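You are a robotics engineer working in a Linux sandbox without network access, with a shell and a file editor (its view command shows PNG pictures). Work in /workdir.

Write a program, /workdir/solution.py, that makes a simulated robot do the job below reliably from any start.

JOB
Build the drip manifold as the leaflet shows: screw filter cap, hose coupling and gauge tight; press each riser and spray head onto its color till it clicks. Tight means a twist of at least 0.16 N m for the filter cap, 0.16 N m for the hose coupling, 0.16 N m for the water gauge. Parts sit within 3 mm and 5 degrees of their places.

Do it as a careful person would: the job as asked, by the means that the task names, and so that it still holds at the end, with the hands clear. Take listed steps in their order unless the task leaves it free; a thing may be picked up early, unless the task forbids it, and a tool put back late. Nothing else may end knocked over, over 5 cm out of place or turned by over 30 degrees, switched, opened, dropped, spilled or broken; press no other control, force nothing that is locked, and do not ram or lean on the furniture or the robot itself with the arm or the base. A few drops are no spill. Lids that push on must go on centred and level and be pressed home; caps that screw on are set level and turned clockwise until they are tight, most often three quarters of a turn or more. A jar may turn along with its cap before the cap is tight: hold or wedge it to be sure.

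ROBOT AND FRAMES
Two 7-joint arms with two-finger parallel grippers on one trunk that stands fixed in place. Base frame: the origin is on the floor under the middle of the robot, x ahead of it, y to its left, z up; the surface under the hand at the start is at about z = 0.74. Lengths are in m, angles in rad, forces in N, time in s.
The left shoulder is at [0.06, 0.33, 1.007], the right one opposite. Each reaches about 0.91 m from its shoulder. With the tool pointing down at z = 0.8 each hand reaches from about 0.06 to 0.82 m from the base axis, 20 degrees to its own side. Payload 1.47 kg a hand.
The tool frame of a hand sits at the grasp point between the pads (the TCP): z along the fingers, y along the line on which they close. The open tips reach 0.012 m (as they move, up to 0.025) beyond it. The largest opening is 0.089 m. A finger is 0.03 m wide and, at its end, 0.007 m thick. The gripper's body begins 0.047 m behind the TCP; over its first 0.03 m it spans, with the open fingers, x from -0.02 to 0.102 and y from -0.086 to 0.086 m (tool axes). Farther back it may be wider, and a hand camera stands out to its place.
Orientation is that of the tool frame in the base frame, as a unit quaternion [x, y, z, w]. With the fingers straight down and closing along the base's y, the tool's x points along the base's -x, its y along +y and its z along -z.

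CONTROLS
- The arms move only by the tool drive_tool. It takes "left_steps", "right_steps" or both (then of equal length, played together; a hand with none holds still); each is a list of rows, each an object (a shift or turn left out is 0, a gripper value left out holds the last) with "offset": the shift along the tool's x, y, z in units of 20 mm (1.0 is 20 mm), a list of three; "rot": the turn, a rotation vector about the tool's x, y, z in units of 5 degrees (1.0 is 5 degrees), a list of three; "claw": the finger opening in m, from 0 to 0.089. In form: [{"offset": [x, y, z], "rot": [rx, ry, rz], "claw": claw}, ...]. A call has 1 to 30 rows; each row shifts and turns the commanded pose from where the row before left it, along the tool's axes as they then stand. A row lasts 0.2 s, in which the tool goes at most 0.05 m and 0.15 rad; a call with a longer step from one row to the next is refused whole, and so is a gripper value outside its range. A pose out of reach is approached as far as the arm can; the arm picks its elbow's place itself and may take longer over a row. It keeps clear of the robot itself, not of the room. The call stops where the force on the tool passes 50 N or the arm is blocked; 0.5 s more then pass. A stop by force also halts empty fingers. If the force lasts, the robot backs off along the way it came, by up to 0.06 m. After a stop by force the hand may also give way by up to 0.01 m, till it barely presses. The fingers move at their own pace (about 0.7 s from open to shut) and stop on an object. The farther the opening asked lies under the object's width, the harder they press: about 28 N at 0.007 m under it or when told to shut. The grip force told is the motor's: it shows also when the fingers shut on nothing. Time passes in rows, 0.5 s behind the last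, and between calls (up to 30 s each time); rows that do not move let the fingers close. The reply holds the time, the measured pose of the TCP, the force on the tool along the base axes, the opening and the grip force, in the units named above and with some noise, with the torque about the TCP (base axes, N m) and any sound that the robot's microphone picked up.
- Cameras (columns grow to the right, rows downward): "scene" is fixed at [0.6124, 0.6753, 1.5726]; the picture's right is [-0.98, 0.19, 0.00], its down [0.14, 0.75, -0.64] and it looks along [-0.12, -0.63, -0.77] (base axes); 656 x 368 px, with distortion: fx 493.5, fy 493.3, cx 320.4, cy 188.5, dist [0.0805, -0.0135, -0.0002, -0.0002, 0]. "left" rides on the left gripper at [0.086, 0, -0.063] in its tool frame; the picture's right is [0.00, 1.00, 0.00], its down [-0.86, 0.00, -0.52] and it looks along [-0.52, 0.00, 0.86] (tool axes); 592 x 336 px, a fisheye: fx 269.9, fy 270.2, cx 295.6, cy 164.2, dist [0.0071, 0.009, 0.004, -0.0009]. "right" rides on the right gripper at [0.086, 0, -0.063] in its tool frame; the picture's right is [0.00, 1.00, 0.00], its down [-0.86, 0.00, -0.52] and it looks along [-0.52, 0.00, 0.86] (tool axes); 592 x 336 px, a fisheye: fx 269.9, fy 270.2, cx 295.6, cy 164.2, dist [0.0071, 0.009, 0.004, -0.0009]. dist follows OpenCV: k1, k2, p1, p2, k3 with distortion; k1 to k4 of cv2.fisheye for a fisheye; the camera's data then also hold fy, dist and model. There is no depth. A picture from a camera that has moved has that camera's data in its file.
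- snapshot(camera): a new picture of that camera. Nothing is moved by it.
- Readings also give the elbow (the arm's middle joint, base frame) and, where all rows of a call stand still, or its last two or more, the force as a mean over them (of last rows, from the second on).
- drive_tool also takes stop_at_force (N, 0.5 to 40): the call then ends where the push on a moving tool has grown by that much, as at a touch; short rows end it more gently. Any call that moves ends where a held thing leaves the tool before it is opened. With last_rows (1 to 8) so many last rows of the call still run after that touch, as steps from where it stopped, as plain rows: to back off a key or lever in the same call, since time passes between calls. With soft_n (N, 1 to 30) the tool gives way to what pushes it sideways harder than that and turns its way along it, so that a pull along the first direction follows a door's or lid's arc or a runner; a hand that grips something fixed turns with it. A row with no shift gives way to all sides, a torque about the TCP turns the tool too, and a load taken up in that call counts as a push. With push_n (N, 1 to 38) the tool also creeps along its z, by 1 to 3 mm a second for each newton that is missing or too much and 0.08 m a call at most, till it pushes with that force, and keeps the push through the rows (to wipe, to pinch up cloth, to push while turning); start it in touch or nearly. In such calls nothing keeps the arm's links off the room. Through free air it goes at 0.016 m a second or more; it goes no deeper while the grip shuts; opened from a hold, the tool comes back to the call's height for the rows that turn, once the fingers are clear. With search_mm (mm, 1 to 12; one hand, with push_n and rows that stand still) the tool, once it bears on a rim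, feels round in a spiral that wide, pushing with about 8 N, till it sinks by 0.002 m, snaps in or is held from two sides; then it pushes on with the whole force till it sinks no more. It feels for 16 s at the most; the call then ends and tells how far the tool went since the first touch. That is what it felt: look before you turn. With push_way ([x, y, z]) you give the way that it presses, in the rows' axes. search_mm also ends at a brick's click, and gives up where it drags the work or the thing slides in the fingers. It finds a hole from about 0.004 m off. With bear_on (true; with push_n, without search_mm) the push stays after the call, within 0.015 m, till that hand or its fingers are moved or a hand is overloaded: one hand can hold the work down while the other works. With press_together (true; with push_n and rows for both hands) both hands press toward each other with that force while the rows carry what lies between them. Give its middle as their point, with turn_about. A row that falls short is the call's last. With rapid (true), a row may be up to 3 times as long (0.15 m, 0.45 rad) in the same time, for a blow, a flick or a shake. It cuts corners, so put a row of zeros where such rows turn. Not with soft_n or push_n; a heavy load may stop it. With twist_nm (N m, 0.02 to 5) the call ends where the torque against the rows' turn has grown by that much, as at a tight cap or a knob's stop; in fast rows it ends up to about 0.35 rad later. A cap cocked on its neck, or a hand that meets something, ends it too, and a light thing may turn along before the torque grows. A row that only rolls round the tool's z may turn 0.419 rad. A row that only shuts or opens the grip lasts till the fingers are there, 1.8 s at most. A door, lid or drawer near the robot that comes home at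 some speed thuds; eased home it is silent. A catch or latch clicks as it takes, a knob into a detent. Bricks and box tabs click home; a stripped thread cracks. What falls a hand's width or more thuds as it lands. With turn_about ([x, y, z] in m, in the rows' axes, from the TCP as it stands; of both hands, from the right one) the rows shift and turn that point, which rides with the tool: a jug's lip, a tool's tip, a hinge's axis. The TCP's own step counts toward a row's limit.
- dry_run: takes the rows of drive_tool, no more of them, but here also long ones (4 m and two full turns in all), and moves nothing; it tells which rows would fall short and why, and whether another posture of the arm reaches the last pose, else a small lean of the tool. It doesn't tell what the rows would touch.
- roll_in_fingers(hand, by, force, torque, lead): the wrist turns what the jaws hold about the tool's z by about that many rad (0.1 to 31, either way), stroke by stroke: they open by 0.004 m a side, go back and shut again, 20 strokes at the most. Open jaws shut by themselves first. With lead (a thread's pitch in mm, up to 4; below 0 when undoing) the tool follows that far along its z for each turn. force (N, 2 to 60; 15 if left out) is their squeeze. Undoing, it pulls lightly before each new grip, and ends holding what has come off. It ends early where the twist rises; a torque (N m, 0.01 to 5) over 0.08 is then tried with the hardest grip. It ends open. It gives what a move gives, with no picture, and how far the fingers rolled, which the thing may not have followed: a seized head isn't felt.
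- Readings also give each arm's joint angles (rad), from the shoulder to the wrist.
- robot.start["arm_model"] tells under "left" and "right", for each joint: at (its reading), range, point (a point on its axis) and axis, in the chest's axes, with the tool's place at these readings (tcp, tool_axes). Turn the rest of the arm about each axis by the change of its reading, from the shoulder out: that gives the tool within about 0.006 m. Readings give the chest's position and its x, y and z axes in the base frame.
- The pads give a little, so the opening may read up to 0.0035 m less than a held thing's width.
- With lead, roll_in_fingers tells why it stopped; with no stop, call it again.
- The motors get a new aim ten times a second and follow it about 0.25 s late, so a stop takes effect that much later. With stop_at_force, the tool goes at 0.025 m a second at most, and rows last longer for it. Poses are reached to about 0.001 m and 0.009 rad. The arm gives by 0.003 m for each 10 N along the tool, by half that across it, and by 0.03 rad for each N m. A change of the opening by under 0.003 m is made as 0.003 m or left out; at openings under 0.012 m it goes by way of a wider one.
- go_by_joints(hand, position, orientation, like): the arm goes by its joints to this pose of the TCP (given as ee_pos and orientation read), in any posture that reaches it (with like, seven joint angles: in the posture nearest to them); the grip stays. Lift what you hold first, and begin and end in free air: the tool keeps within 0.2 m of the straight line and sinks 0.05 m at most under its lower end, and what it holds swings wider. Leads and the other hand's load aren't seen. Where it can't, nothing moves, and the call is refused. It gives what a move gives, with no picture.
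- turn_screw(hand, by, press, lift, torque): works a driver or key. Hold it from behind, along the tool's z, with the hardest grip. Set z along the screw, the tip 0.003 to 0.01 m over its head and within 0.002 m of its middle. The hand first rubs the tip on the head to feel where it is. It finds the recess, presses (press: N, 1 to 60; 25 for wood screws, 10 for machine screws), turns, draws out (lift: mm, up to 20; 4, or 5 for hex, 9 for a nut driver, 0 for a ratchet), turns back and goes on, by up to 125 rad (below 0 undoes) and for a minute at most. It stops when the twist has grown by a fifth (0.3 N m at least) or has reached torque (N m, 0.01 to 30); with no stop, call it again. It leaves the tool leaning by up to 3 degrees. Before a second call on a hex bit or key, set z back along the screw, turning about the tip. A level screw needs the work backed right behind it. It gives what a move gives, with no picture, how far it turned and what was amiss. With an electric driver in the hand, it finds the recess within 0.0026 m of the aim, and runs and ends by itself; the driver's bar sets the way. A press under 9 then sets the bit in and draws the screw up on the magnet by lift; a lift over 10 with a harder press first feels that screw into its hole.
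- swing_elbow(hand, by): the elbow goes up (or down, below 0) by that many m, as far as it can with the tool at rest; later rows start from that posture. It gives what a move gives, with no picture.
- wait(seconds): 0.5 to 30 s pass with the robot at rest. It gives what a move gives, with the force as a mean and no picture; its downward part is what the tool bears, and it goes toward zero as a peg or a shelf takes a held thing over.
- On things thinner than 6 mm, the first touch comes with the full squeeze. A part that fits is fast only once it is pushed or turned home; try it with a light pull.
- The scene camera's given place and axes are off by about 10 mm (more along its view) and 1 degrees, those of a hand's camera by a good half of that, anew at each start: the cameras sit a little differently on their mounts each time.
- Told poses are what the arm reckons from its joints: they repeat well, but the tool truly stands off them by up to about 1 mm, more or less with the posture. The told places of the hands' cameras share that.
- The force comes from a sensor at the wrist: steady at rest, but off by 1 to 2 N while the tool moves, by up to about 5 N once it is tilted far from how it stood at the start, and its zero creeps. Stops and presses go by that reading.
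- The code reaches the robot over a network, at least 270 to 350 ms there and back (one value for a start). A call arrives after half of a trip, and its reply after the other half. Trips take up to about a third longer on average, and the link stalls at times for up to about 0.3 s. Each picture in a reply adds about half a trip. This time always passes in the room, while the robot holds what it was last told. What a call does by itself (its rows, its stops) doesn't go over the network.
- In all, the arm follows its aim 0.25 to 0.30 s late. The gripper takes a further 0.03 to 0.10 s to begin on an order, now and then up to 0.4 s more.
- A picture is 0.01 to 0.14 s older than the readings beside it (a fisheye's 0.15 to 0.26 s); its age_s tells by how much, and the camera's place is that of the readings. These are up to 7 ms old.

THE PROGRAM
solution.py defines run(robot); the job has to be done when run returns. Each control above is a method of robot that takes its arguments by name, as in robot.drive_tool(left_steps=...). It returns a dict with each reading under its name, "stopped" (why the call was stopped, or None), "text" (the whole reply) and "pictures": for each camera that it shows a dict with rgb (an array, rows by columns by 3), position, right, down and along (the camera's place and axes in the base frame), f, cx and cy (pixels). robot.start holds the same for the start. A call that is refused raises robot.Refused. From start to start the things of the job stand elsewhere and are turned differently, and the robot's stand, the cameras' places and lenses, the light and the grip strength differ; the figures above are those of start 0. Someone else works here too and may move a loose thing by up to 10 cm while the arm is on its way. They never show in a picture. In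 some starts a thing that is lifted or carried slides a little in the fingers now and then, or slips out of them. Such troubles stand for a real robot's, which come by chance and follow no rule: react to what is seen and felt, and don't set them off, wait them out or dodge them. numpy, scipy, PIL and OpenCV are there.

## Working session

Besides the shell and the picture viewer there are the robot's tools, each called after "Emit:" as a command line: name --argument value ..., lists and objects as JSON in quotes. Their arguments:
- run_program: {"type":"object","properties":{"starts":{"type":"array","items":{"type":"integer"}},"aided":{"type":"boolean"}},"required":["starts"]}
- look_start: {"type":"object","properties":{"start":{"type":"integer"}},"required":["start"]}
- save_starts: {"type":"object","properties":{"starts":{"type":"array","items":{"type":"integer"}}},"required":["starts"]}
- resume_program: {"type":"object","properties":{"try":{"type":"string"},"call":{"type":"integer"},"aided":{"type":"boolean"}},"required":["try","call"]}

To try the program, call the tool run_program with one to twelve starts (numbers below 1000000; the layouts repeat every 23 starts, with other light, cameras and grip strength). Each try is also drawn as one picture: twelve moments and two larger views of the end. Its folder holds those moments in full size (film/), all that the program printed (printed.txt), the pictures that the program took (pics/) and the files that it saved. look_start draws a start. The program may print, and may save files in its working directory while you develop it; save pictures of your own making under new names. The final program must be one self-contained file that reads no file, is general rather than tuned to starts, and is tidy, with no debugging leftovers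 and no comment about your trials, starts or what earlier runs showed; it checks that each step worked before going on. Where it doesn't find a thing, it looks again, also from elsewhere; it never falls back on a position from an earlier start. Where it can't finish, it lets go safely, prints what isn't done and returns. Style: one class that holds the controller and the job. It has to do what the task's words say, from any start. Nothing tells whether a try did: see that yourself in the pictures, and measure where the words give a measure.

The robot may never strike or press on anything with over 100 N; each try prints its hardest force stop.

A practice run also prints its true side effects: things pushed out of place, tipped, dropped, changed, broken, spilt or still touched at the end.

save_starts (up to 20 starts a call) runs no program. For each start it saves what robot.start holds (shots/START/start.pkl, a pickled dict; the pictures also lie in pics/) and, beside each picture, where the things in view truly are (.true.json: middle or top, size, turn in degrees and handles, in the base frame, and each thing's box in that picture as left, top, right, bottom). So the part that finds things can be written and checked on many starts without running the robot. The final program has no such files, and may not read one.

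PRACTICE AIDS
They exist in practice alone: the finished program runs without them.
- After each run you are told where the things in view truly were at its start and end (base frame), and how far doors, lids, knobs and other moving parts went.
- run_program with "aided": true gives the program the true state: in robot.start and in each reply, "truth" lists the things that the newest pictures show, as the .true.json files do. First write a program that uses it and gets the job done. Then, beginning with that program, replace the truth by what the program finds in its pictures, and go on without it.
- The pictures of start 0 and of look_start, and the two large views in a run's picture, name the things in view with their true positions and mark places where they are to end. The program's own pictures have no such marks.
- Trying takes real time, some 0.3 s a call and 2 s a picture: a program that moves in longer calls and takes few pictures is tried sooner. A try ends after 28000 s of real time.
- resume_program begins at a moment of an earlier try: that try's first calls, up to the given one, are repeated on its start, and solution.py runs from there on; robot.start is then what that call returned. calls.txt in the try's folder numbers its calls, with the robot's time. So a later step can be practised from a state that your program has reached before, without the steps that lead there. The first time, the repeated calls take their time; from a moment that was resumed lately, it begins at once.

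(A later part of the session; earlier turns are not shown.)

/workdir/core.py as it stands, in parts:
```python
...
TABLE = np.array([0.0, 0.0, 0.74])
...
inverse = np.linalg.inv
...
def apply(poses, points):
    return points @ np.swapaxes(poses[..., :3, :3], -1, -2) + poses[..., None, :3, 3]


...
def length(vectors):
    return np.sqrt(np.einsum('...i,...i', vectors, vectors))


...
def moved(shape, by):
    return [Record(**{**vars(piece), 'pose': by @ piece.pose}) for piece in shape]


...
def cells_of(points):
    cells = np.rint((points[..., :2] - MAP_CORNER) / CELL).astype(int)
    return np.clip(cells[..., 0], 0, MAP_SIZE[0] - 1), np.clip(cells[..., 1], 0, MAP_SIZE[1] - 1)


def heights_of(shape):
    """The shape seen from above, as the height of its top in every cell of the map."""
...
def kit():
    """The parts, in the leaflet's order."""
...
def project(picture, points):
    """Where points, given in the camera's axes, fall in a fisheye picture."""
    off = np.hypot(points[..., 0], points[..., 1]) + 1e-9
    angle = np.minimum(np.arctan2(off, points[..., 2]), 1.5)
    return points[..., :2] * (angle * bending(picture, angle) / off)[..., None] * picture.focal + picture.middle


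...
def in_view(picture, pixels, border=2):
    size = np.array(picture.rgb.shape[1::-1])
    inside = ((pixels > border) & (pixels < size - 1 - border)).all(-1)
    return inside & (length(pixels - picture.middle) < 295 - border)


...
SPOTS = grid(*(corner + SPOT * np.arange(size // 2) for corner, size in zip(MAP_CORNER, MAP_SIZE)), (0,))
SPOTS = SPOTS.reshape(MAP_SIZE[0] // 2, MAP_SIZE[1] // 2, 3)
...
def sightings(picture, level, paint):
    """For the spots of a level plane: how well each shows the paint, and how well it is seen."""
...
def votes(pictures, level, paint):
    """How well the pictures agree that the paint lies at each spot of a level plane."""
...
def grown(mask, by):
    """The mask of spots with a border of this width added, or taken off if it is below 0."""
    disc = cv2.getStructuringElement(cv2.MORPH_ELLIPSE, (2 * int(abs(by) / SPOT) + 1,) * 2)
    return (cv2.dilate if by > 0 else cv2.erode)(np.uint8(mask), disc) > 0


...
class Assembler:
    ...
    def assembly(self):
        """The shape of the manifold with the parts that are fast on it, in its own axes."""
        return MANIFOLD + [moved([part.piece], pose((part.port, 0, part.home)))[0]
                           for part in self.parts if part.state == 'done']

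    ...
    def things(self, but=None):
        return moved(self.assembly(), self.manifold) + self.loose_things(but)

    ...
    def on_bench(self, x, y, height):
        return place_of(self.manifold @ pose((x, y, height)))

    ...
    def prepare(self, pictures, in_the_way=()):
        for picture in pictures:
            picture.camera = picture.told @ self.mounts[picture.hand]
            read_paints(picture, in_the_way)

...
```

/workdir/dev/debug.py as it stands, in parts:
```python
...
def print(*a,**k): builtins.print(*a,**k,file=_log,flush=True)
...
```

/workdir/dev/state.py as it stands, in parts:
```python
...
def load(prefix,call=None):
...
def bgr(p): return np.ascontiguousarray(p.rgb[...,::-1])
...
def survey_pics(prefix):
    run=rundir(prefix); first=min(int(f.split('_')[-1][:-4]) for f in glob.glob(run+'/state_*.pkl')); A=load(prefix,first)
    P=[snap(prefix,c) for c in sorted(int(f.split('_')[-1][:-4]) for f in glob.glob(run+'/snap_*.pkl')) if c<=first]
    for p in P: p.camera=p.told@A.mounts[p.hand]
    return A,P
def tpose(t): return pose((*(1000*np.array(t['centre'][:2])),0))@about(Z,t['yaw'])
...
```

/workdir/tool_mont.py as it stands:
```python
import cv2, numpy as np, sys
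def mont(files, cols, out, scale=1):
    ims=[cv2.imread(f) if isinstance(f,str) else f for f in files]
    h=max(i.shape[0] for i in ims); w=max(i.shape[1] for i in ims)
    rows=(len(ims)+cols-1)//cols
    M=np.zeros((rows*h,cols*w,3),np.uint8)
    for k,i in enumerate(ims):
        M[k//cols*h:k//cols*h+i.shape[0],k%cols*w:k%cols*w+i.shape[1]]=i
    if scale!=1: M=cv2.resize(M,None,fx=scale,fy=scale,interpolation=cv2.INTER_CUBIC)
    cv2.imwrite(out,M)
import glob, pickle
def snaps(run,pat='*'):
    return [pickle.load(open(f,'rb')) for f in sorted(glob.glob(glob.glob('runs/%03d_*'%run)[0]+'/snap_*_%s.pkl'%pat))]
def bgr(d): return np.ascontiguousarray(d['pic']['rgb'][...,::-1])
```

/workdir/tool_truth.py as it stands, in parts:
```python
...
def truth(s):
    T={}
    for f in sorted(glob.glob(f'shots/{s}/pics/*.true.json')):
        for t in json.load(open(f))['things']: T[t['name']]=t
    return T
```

View /workdir/v/a.png

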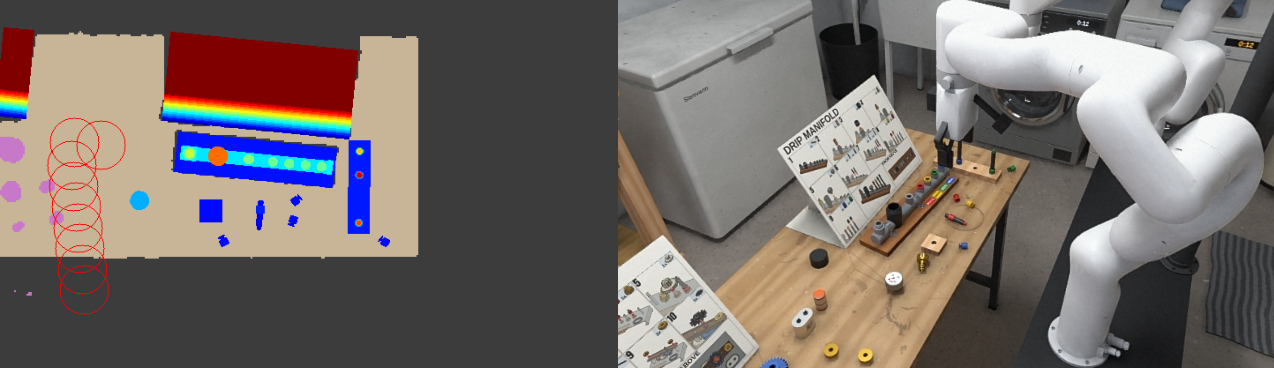

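```bash
cd /workdir && cat > v/w2.py <<'E'
exec(open('dev/state.py').read())
import collections
own={p.name for p in kit()}|{'drip manifold','gauge block','riser block'}
for s in range(23):
    T=truth(s); T=T if isinstance(T,list) else list(T.values())
    if s==2: print(T[0])
    m=[t for t in T if t['name']=='drip manifold'][0]; M=inverse(tpose(m))
    if s in(2,3,7,12): print(s,[(t['name'],apply(M,1000*(np.array([t['centre']])-TABLE))[0].round().tolist(),(1000*np.array(t.get('size',0))).round().tolist()) for t in T if t['name'] not in own])
E
./py v/w2.py; cat tool_truth.py
```

```text
{'name': 'drip manifold', 'centre': [0.57, 0.119, 0.78], 'size': [0.36, 0.09, 0.08], 'yaw': -95.0, 'tilt': 0, 'foot_top_z': [0.74, 0.82], 'box': [241, 164, 341, 257]}
2 []
3 [('thumb nut', [-457.0, -109.0, 7.0], [30.0, 30.0, 15.0])]
7 []
12 [('thumb nut', [-482.0, -139.0, 7.0], [30.0, 30.0, 15.0])]
import json, glob, numpy as np
def truth(s):
    T={}
    for f in sorted(glob.glob(f'shots/{s}/pics/*.true.json')):
        for t in json.load(open(f))['things']: T[t['name']]=t
    return T
```

```bash
cd /workdir && cat > v/w3.py <<'E'
exec(open('dev/state.py').read())
A,P=survey_pics('033_start48'); ims=[]
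tgt=np.array([600,530,20.])
for p in P:
    pt=apply(inverse(p.camera),tgt[None]); u=project(p,pt)
    if in_view(p,u,5)[0] and length(pt[0])<420:
        im=bgr(p).copy(); cv2.circle(im,tuple(int(v) for v in u[0]),4,(0,0,255),-1); ims.append(im)
print(len(ims)); cv2.imwrite('v/a.png',np.hstack(ims[:2]))
E
./py v/w3.py; grep -l "capacitor" runs/*/printed.txt runs/*/*.json runs/*/pics/*.true.json shots/*/pics/*.true.json 2>/dev/null | head -3; ls runs/033_start48/pics | head -5
```

```text
2
runs/014_start100/meta.json
runs/014_start103/meta.json
runs/015_start115/meta.json
000_left.json
000_left.png
000_right.json
000_right.png
000_scene.json
```

View /workdir/v/a.png

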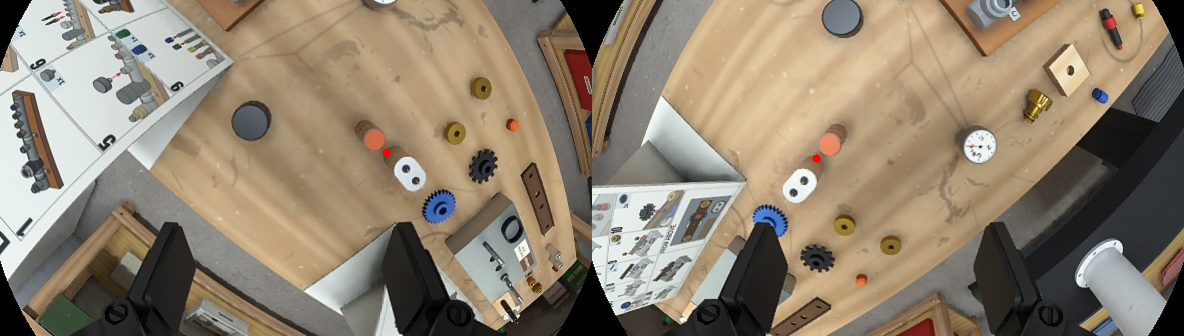

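```bash
cd /workdir && cat > v/w4.py <<'E'
exec(open('dev/state.py').read())
own={p.name for p in kit()}|{'drip manifold','gauge block','riser block'}
seen={}
def walk(o):
    if isinstance(o,dict):
        if 'name' in o and 'centre' in o: yield o
        else:
            for v in o.values(): yield from walk(v)
    elif isinstance(o,list):
        for v in o: yield from walk(v)
for f in sorted(glob.glob('runs/01[45]*/meta.json')):
    T={ (t['name'],tuple(np.round(t['centre'],2))):t for t in walk(json.load(open(f)))}
    m=[t for t in T.values() if t['name']=='drip manifold'][0]; M=inverse(tpose(m))
    for t in T.values():
        if t['name'] not in own: seen.setdefault(t['name'],[]).append((apply(M,1000*(np.array([t['centre']])-TABLE))[0].round().tolist(),(1000*np.array(t.get('size',0))).round().tolist()))
for k,v in seen.items(): print(k,len(v),v[0][1],[x[0] for x in v[:5]])
E
./py v/w4.py
```

```text
motor capacitor 8 [50.0, 30.0, 53.0] [[-393.0, 38.0, 26.0], [-445.0, 13.0, 26.0], [-436.0, 4.0, 26.0], [-431.0, -2.0, 26.0], [-479.0, 28.0, 26.0]]
thumb nut 16 [30.0, 30.0, 15.0] [[-419.0, -46.0, 7.0], [-401.0, -117.0, 7.0], [-448.0, -142.0, 7.0], [-468.0, -72.0, 7.0], [-460.0, -82.0, 7.0]]
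output gear 2 [56.0, 56.0, 17.0] [[-498.0, 36.0, 8.0], [-536.0, -8.0, 8.0]]
manifold leaflet 8 [420.0, 193.0, 265.0] [[53.0, 169.0, 133.0], [10.0, 167.0, 133.0], [9.0, 156.0, 133.0], [11.0, 160.0, 133.0], [-31.0, 175.0, 133.0]]
end cap 2 [18.0, 18.0, 14.0] [[-518.0, -178.0, 7.0], [-549.0, -135.0, 7.0]]
```

```bash
cd /workdir && cat > v/w5.py <<'E'
exec(open('dev/state.py').read())
ims=[]
for run in ['033_start48','033_start44','033_start45','033_start26','033_start30','033_start40']:
    A,P=survey_pics(run); A.prepare(P,moved(A.assembly(),A.manifold)+A.fixtures[:4])
    v0=votes(P,0,'wood'); v1=votes(P,52,'wood'); w=votes(P,52,'white')
    seen=sum(sightings(p,52,'wood')[1] for p in P)
    c=A.on_bench(-330,-20,0); i,j=np.array(cells_of(c))//2
    crop=lambda m:cv2.resize(np.uint8(np.clip(m,0,1)*255)[i-60:i+60,j-70:j+70][::-1,::-1],None,fx=1.5,fy=1.5,interpolation=0)
    ims.append(np.vstack([crop(v0),crop(v1),crop(w),crop((A.clutter[::2,::2]>0)*1.+.3*A.table)]))
cv2.imwrite('v/a.png',np.hstack(ims))
E
./py v/w5.py
```

```text
(no output)
```

View /workdir/v/a.png

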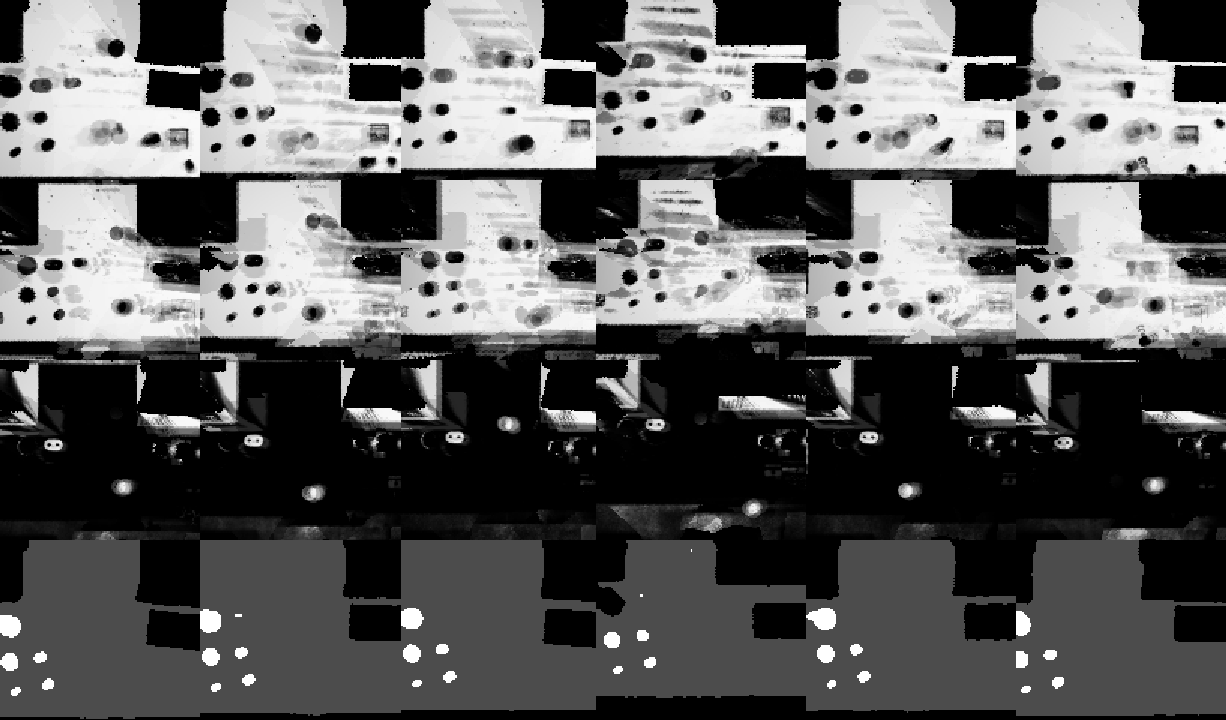

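```bash
cd /workdir && cat > v/w6.py <<'E'
exec(open('dev/state.py').read())
for run in sorted(glob.glob('runs/033*')+glob.glob('runs/030*')+glob.glob('runs/025*')+glob.glob('runs/024*')):
    run=run[5:]
    try: A,P=survey_pics(run)
    except Exception as e: continue
    A.prepare(P,moved(A.assembly(),A.manifold)+A.fixtures[:-2])
    ex=grown(heights_of(A.things())[::2,::2]>0,20)
    w=votes(P,52,'white'); v=votes(P,52,'wood')
    m=grown(grown((w>0.5)&A.table&~ex,8),-8); m=grown(grown(m,-4),4)
    n,l,st,c=cv2.connectedComponentsWithStats(np.uint8(m))
    print(run,[(apply(inverse(A.manifold),SPOTS[l==k]).mean(0)[:2].round().tolist(),int(st[k,4]*16)) for k in range(1,n)])
E
./py v/w6.py
```

```text
025_start10 [([-471.0, 30.0], 1136), ([-524.0, 79.0], 80), ([-521.0, 180.0], 2192), ([280.0, 252.0], 1424), ([-359.0, 256.0], 288), ([-452.0, 371.0], 2672)]
025_start11 [([-440.0, 11.0], 1296), ([-630.0, -45.0], 1712), ([-507.0, 81.0], 1184)]
025_start12 [([-305.0, -227.0], 480), ([-645.0, -43.0], 192), ([-465.0, 11.0], 752), ([-524.0, 157.0], 2080), ([-357.0, 246.0], 592), ([300.0, 258.0], 768), ([-391.0, 249.0], 288), ([-463.0, 366.0], 2400)]
025_start14 [([-294.0, -226.0], 576), ([-670.0, -23.0], 9376), ([-439.0, 13.0], 1248), ([-494.0, 68.0], 176), ([-492.0, 162.0], 2000), ([-266.0, 239.0], 336), ([-369.0, 242.0], 2304), ([304.0, 255.0], 832), ([-338.0, 312.0], 80), ([-445.0, 360.0], 2928), ([-264.0, 375.0], 160)]
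025_start8 [([-296.0, -210.0], 592), ([-564.0, -53.0], 80), ([-589.0, -16.0], 2688), ([-390.0, 33.0], 1296), ([-440.0, 231.0], 272), ([-351.0, 254.0], 704), ([-192.0, 256.0], 80), ([-321.0, 279.0], 272), ([-279.0, 304.0], 1984), ([-425.0, 370.0], 3008), ([-242.0, 381.0], 288)]
025_start9 [([-285.0, -206.0], 176), ([-655.0, -15.0], 6080), ([-461.0, 27.0], 1312), ([-517.0, 147.0], 2048), ([262.0, 283.0], 5504), ([-389.0, 301.0], 688), ([-568.0, 360.0], 1968)]
030_start29 [([-719.0, -69.0], 912), ([-441.0, 11.0], 1328), ([-495.0, 61.0], 80), ([-493.0, 158.0], 1904), ([-352.0, 237.0], 672)]
030_start31 [([-390.0, 32.0], 1280), ([-441.0, 232.0], 224), ([-308.0, 296.0], 3264)]
030_start32 [([-634.0, -23.0], 1408), ([-698.0, -33.0], 112), ([-457.0, 29.0], 1168), ([-597.0, 26.0], 416), ([-663.0, 39.0], 1024), ([-512.0, 150.0], 2848), ([255.0, 287.0], 4560), ([-412.0, 295.0], 1904), ([-555.0, 334.0], 2736)]
030_start33 [([-298.0, -215.0], 928), ([-473.0, 29.0], 1232), ([-526.0, 78.0], 80), ([-520.0, 175.0], 2624), ([261.0, 246.0], 4240), ([-358.0, 250.0], 784), ([-448.0, 358.0], 2752)]
030_start34 [([-441.0, 11.0], 1232), ([-508.0, 81.0], 1136), ([-622.0, -33.0], 944)]
030_start37 [([-635.0, -25.0], 2784), ([-441.0, 11.0], 1328), ([-435.0, 214.0], 7904), ([-351.0, 304.0], 192), ([-455.0, 362.0], 2656)]
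030_start38 [([-412.0, -15.0], 1184), ([-551.0, 7.0], 112), ([-346.0, 228.0], 912)]
030_start39 [([-438.0, 72.0], 1328), ([-497.0, 190.0], 6880), ([291.0, 241.0], 9536)]
030_start41 [([-609.0, -79.0], 128), ([-616.0, -27.0], 1840), ([-438.0, 12.0], 1184), ([-491.0, 67.0], 80), ([-490.0, 155.0], 1520)]
030_start82 [([-287.0, -201.0], 80), ([-629.0, -56.0], 128), ([-652.0, -11.0], 3488), ([-453.0, 38.0], 1216), ([-505.0, 166.0], 2416), ([-320.0, 294.0], 3744), ([-372.0, 257.0], 400), ([-215.0, 259.0], 80)]
033_start26 [([-655.0, -30.0], 80), ([-638.0, -3.0], 1712), ([-448.0, 44.0], 1360), ([-499.0, 172.0], 1952), ([243.0, 275.0], 6512), ([-401.0, 269.0], 2592)]
033_start28 [([-295.0, -240.0], 208), ([-424.0, -1.0], 1312), ([-479.0, 55.0], 128), ([-479.0, 142.0], 2144), ([368.0, 154.0], 256), ([370.0, 200.0], 80), ([325.0, 249.0], 1440), ([256.0, 245.0], 1024)]
033_start30 [([-637.0, -8.0], 4544), ([-440.0, 13.0], 1248), ([-494.0, 65.0], 80), ([-493.0, 165.0], 1504), ([358.0, 160.0], 80), ([344.0, 245.0], 992), ([240.0, 245.0], 544), ([-267.0, 242.0], 960), ([-372.0, 242.0], 1632), ([-332.0, 290.0], 416)]
033_start40 [([-300.0, -242.0], 704), ([-657.0, -49.0], 2128), ([-478.0, -8.0], 1248), ([-537.0, 20.0], 288), ([-534.0, 44.0], 80), ([-533.0, 131.0], 2432), ([242.0, 253.0], 1984), ([-372.0, 229.0], 4400)]
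033_start42 [([-298.0, -227.0], 992), ([-662.0, -26.0], 6240), ([-465.0, 19.0], 1248), ([-521.0, 158.0], 2032), ([260.0, 275.0], 4176)]
033_start43 [([-291.0, -231.0], 576), ([-668.0, -23.0], 4560), ([-471.0, 6.0], 1312), ([-523.0, 147.0], 2496), ([-270.0, 231.0], 80), ([-369.0, 238.0], 3632), ([263.0, 286.0], 2048)]
033_start44 [([-440.0, -1.0], 1264), ([-494.0, 56.0], 224), ([-495.0, 151.0], 1584), ([260.0, 242.0], 720), ([326.0, 252.0], 1232), ([-360.0, 233.0], 1744), ([-295.0, 280.0], 784), ([-452.0, 353.0], 2400)]
033_start45 [([-426.0, 6.0], 1168), ([-483.0, 54.0], 80), ([-485.0, 93.0], 176), ([-312.0, 283.0], 352), ([-352.0, 292.0], 352), ([-429.0, 327.0], 1760), ([-274.0, 348.0], 416), ([-586.0, 370.0], 624)]
033_start48 [([-436.0, -17.0], 1200), ([-575.0, 1.0], 160), ([-499.0, 39.0], 128), ([-498.0, 100.0], 1536), ([-361.0, 226.0], 5600)]
033_start49 [([-615.0, -51.0], 80), ([-448.0, 45.0], 1200), ([-501.0, 168.0], 2528), ([239.0, 273.0], 6400), ([-364.0, 263.0], 432)]
033_start60 [([-294.0, -225.0], 304), ([-675.0, -41.0], 6656), ([-439.0, 12.0], 1216), ([-656.0, 22.0], 2208), ([-494.0, 70.0], 224), ([-492.0, 162.0], 1920), ([-272.0, 240.0], 752), ([-344.0, 237.0], 272), ([-382.0, 237.0], 192), ([-362.0, 256.0], 80), ([-335.0, 306.0], 368)]
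```

```bash
cd /workdir && W=200 ./lg 033_start30 140 176 | grep -v "refit" | sed -E 's/ q [-0-9.]+ \["stopped.*(force on the tool changed|torque).*/ STOP/; s/ q \[.*//' | cut -c1-150; for x in "44 424 432" "49 510 519"; do set -- $x; W=230 ./lg 033_start$1 $2 $3 | grep -v refit| sed -E 's/ q \[.*//' | cut -c1-170; done; grep -n "force on the tool passed\|blocked" runs/033_start43/log.txt | cut -c1-100;  grep -n "stops so far" runs/033_start43/log.txt | head -1 | cut -c1-200
```

```text
141 l 14 t 269.7 [466.7 144.1 96.6] F [-0.4 -0.3 0.2] w 41.0
142 TRUE man [632. -85.] -90.0 TRUE part [469. 145. 13.] -40.0 104
 confirm 0.69 [469.73 143.99 13.1] moved [1.06 0.58 -0.] axis [0.75 -0.62 -0.24] 1.0
143 l 6 {'saf': 5} t 273.1 [469.2 145.7 55.3] F [-0.3 -0.5 0.2] w 41.0
144 TRUE man [632. -85.] -90.0 TRUE part [469. 145. 13.] -40.0 104
 confirm 0.66 [468.84 144.47 13.1] moved [-0.9 0.48 -0.] axis [0.75 -0.62 -0.24] 1.0
145 l 4 {'saf': 5} t 276.1 [468.7 146.1 31.9] F [-0.3 -0.1 0.4] w 41.0
146 l 1 t 277.4 [468.5 146.1 31.9] F [0. 0. 0.3] w 29.9
147 TRUE man [632. -85.] -90.0 TRUE part [469. 145. 13.] -39.0 104
148 l 3 t 279.5 [467.9 145.7 62.2] F [-0.3 -0.1 -0.4] w 29.9
== hose coupling held call 148 t 279.5 cpu 29
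150 l 25 t 286.1 [636.3 81.5 112.9] F [-0.5 0. -0.2] w 29.9
151 TRUE man [632. -85.] -90.0 TRUE part [632. 65. 119.] 75.0 1
 hold [0.79 0.61 0.64 0.31] [0. -0.17 0.] 0.0 true-old [0.97 -0.59 -0.68] tilt 0 1
152 l 4 {'saf': 4} t 288.8 [636.3 82.1 93.4] F [-0.4 -0.1 -0.4] w 29.9
153 TRUE man [632. -85.] -90.0 TRUE part [632. 65. 99.] 75.0 1
 hold [0.78 0.6 0.65 0.26] [0. -0.01 0.] 0.0 true-old [1.04 -0.6 -0.42] tilt 0 1
154 l 2 {'saf': 4} t 290.9 [635.9 83.3 91.9] F [-0.2 -0.2 -0.3] w 29.9
155 l 6 {'push_n': 4.7} t 292.9 [635.9 82.7 85.4] F [-2.3 0.6 5.] w 29.9
 foot [0.12 -0.1 -2.19] tilt 0.2
156 l 1 t 294.7 [636. 82.7 85.4] F [-0.3 0. 0.3] w 36.0
157 l 4 t 296.4 [635.9 83.8 138.] F [-0.4 0.1 0.3] w 36.0
== hose coupling set call 157 t 296.4 cpu 29
 stroke left slant 0 angle 5.24 [0.69 0.67 -0.35 1.44 0.24 1.07 2.56]
159 l 30 t 304.1 [612.1 70.4 169.3] F [0.1 0.1 0.3] w 36.0
160 l 12 t 307.4 [631.7 65.2 121.1] F [0.1 0.1 0.3] w 36.0
161 l 1 t 308.5 [631.7 65.6 121.2] F [0.1 0.2 0.4] w 38.9
162 TRUE man [632. -79.] -90.0 TRUE part [558. 38. 13.] -57.0 104
Setback: the hose coupling is not on its port.
== hose coupling lost call 162 t 308.5 cpu 29
164 l 30 t 316.6 [630.6 74.7 230.3] F [0. 0.3 0.3] w 38.9
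165 TRUE man [632. -79.] -90.0 TRUE part [558. 38. 13.] -57.0 104
 search hose coupling 0.69 (array([559.06, 36.85, 13.1]), array([0.96, 0.11, -0.24]))
== hose coupling loose call 165 t 316.6 cpu 30
 pick left width 30 11 slant -100 direct False clutter True z [-0.07 -0.01 -1.] [0.22 0.56 0.37 1.7 -0.18 0.98 -2.39]
167 l 17 t 322.6 [551.3 36.7 94.] F [-0.2 -0.1 0.4] w 38.9
168 l 1 t 324.2 [551.3 36.7 94.] F [-0.1 -0.1 0.4] w 42.1
169 TRUE man [632. -79.] -90.0 TRUE part [558. 38. 13.] -57.0 104
 confirm 0.68 [558.34 36.95 13.1] moved [-0.72 0.1 -0.] axis [0.96 0.13 -0.24] 1.0
170 l 6 {'saf': 5} t 327.8 [551.4 36.7 53.5] F [-0.2 0. 0.5] w 42.1
171 TRUE man [632. -79.] -90.0 TRUE part [558. 38. 13.] -57.0 104
 confirm 0.63 [557.84 36.06 13.1] moved [-0.5 -0.89 -0.] axis [0.96 0.14 -0.24] 1.0
172 l 4 {'saf': 5} t 330.6 [550.8 36. 28.7] F [0. -0.2 0.3] w 42.1
173 l 1 t 331.9 [550.9 35.9 29.] F [0.1 0. 0.8] w 29.5
174 TRUE man [632. -79.] -90.0 TRUE part [559. 37. 13.] -56.0 104
175 l 3 t 334.1 [550.8 35.9 59.1] F [-0.2 0. -0.4] w 29.5
== hose coupling held call 175 t 334.1 cpu 31
 place [540. 144. 13.1] [0.84 0.49 -0.24] z [-0.15 0.12 -0.98]
424 r 2 t 765.1 [585.3 76.1 156.1] F [-0.4 -0.2 1.8] w 0.0
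425 r 2 t 766.4 [585.8 76.1 156.] F [-0.4 -0.7 4.3] w 0.0
426 r 2 t 767.6 [585.7 76. 155.9] F [-0.2 -0.4 7.7] w 0.0
427 r 2 t 768.8 [585.7 76.2 155.8] F [-0.6 -1.7 11.1] w 0.0
428 r 2 t 770.1 [585.5 76.2 155.8] F [0.1 -1.3 14.2] w 0.0
429 r 2 t 771.3 [585. 75.9 155.7] F [1.1 -0.5 17.9] w 0.0
430 r 2 t 772.5 [585. 75.5 152.4] F [-0.2 -0.2 1.6] w 0.0 q 1.367 ['heard: snap', 'stopped in row 2 (right hand): the force on the tool passed its limit at 50 N (the read
431 r 4 t 774.2 [584.4 76. 207.9] F [-0.1 -0.1 0.] w 0.0
== yellow spray head loose call 431 t 774.2 cpu 36
 pick left width 16.6 11 slant -85 direct True clutter True z [-0.04 -0.08 -1.] [0.4 -0.14 -0.01 2.63 0.14 0.66 -1.74]
510 r 5 {'saf': 4} t 961.8 [599.2 -191.7 204.8] F [-0.1 -0.1 0.2] w 0.0
511 r 2 t 963.1 [599.1 -192. 202.1] F [-0.3 -0.2 0.9] w 0.0
512 r 2 t 964.4 [599.6 -191.7 201.9] F [-1.2 -0.1 5.1] w 0.0
513 r 2 t 965.7 [599.6 -191.7 201.8] F [-0.7 -0.4 9.4] w 0.0
514 r 2 t 966.9 [599.4 -191.5 201.9] F [-1.5 -1.2 13.6] w 0.0
515 r 2 t 968.2 [599.6 -191.7 201.7] F [-1.7 -0.7 17.5] w 0.0
516 r 2 t 969.5 [599.3 -191.7 201.4] F [-1.4 -0.3 21.] w 0.0
517 r 2 t 970.8 [599.5 -191.8 197.9] F [-0.7 -0.3 1.4] w 0.0 q 1.874 ['heard: snap', 'stopped in row 2 (right hand): the force on the tool passed its limit at 50 N (the r
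518 r 4 t 972.5 [599.1 -191.8 253.8] F [0. -0.4 0.2] w 0.0
278:236 l 18 {'twist_nm': 0.08} t 495.1 [635.3 -52.1  96.9] F [ 3.4 -0.4  0. ] T [ 0.09 -0.23  0.  ]
```

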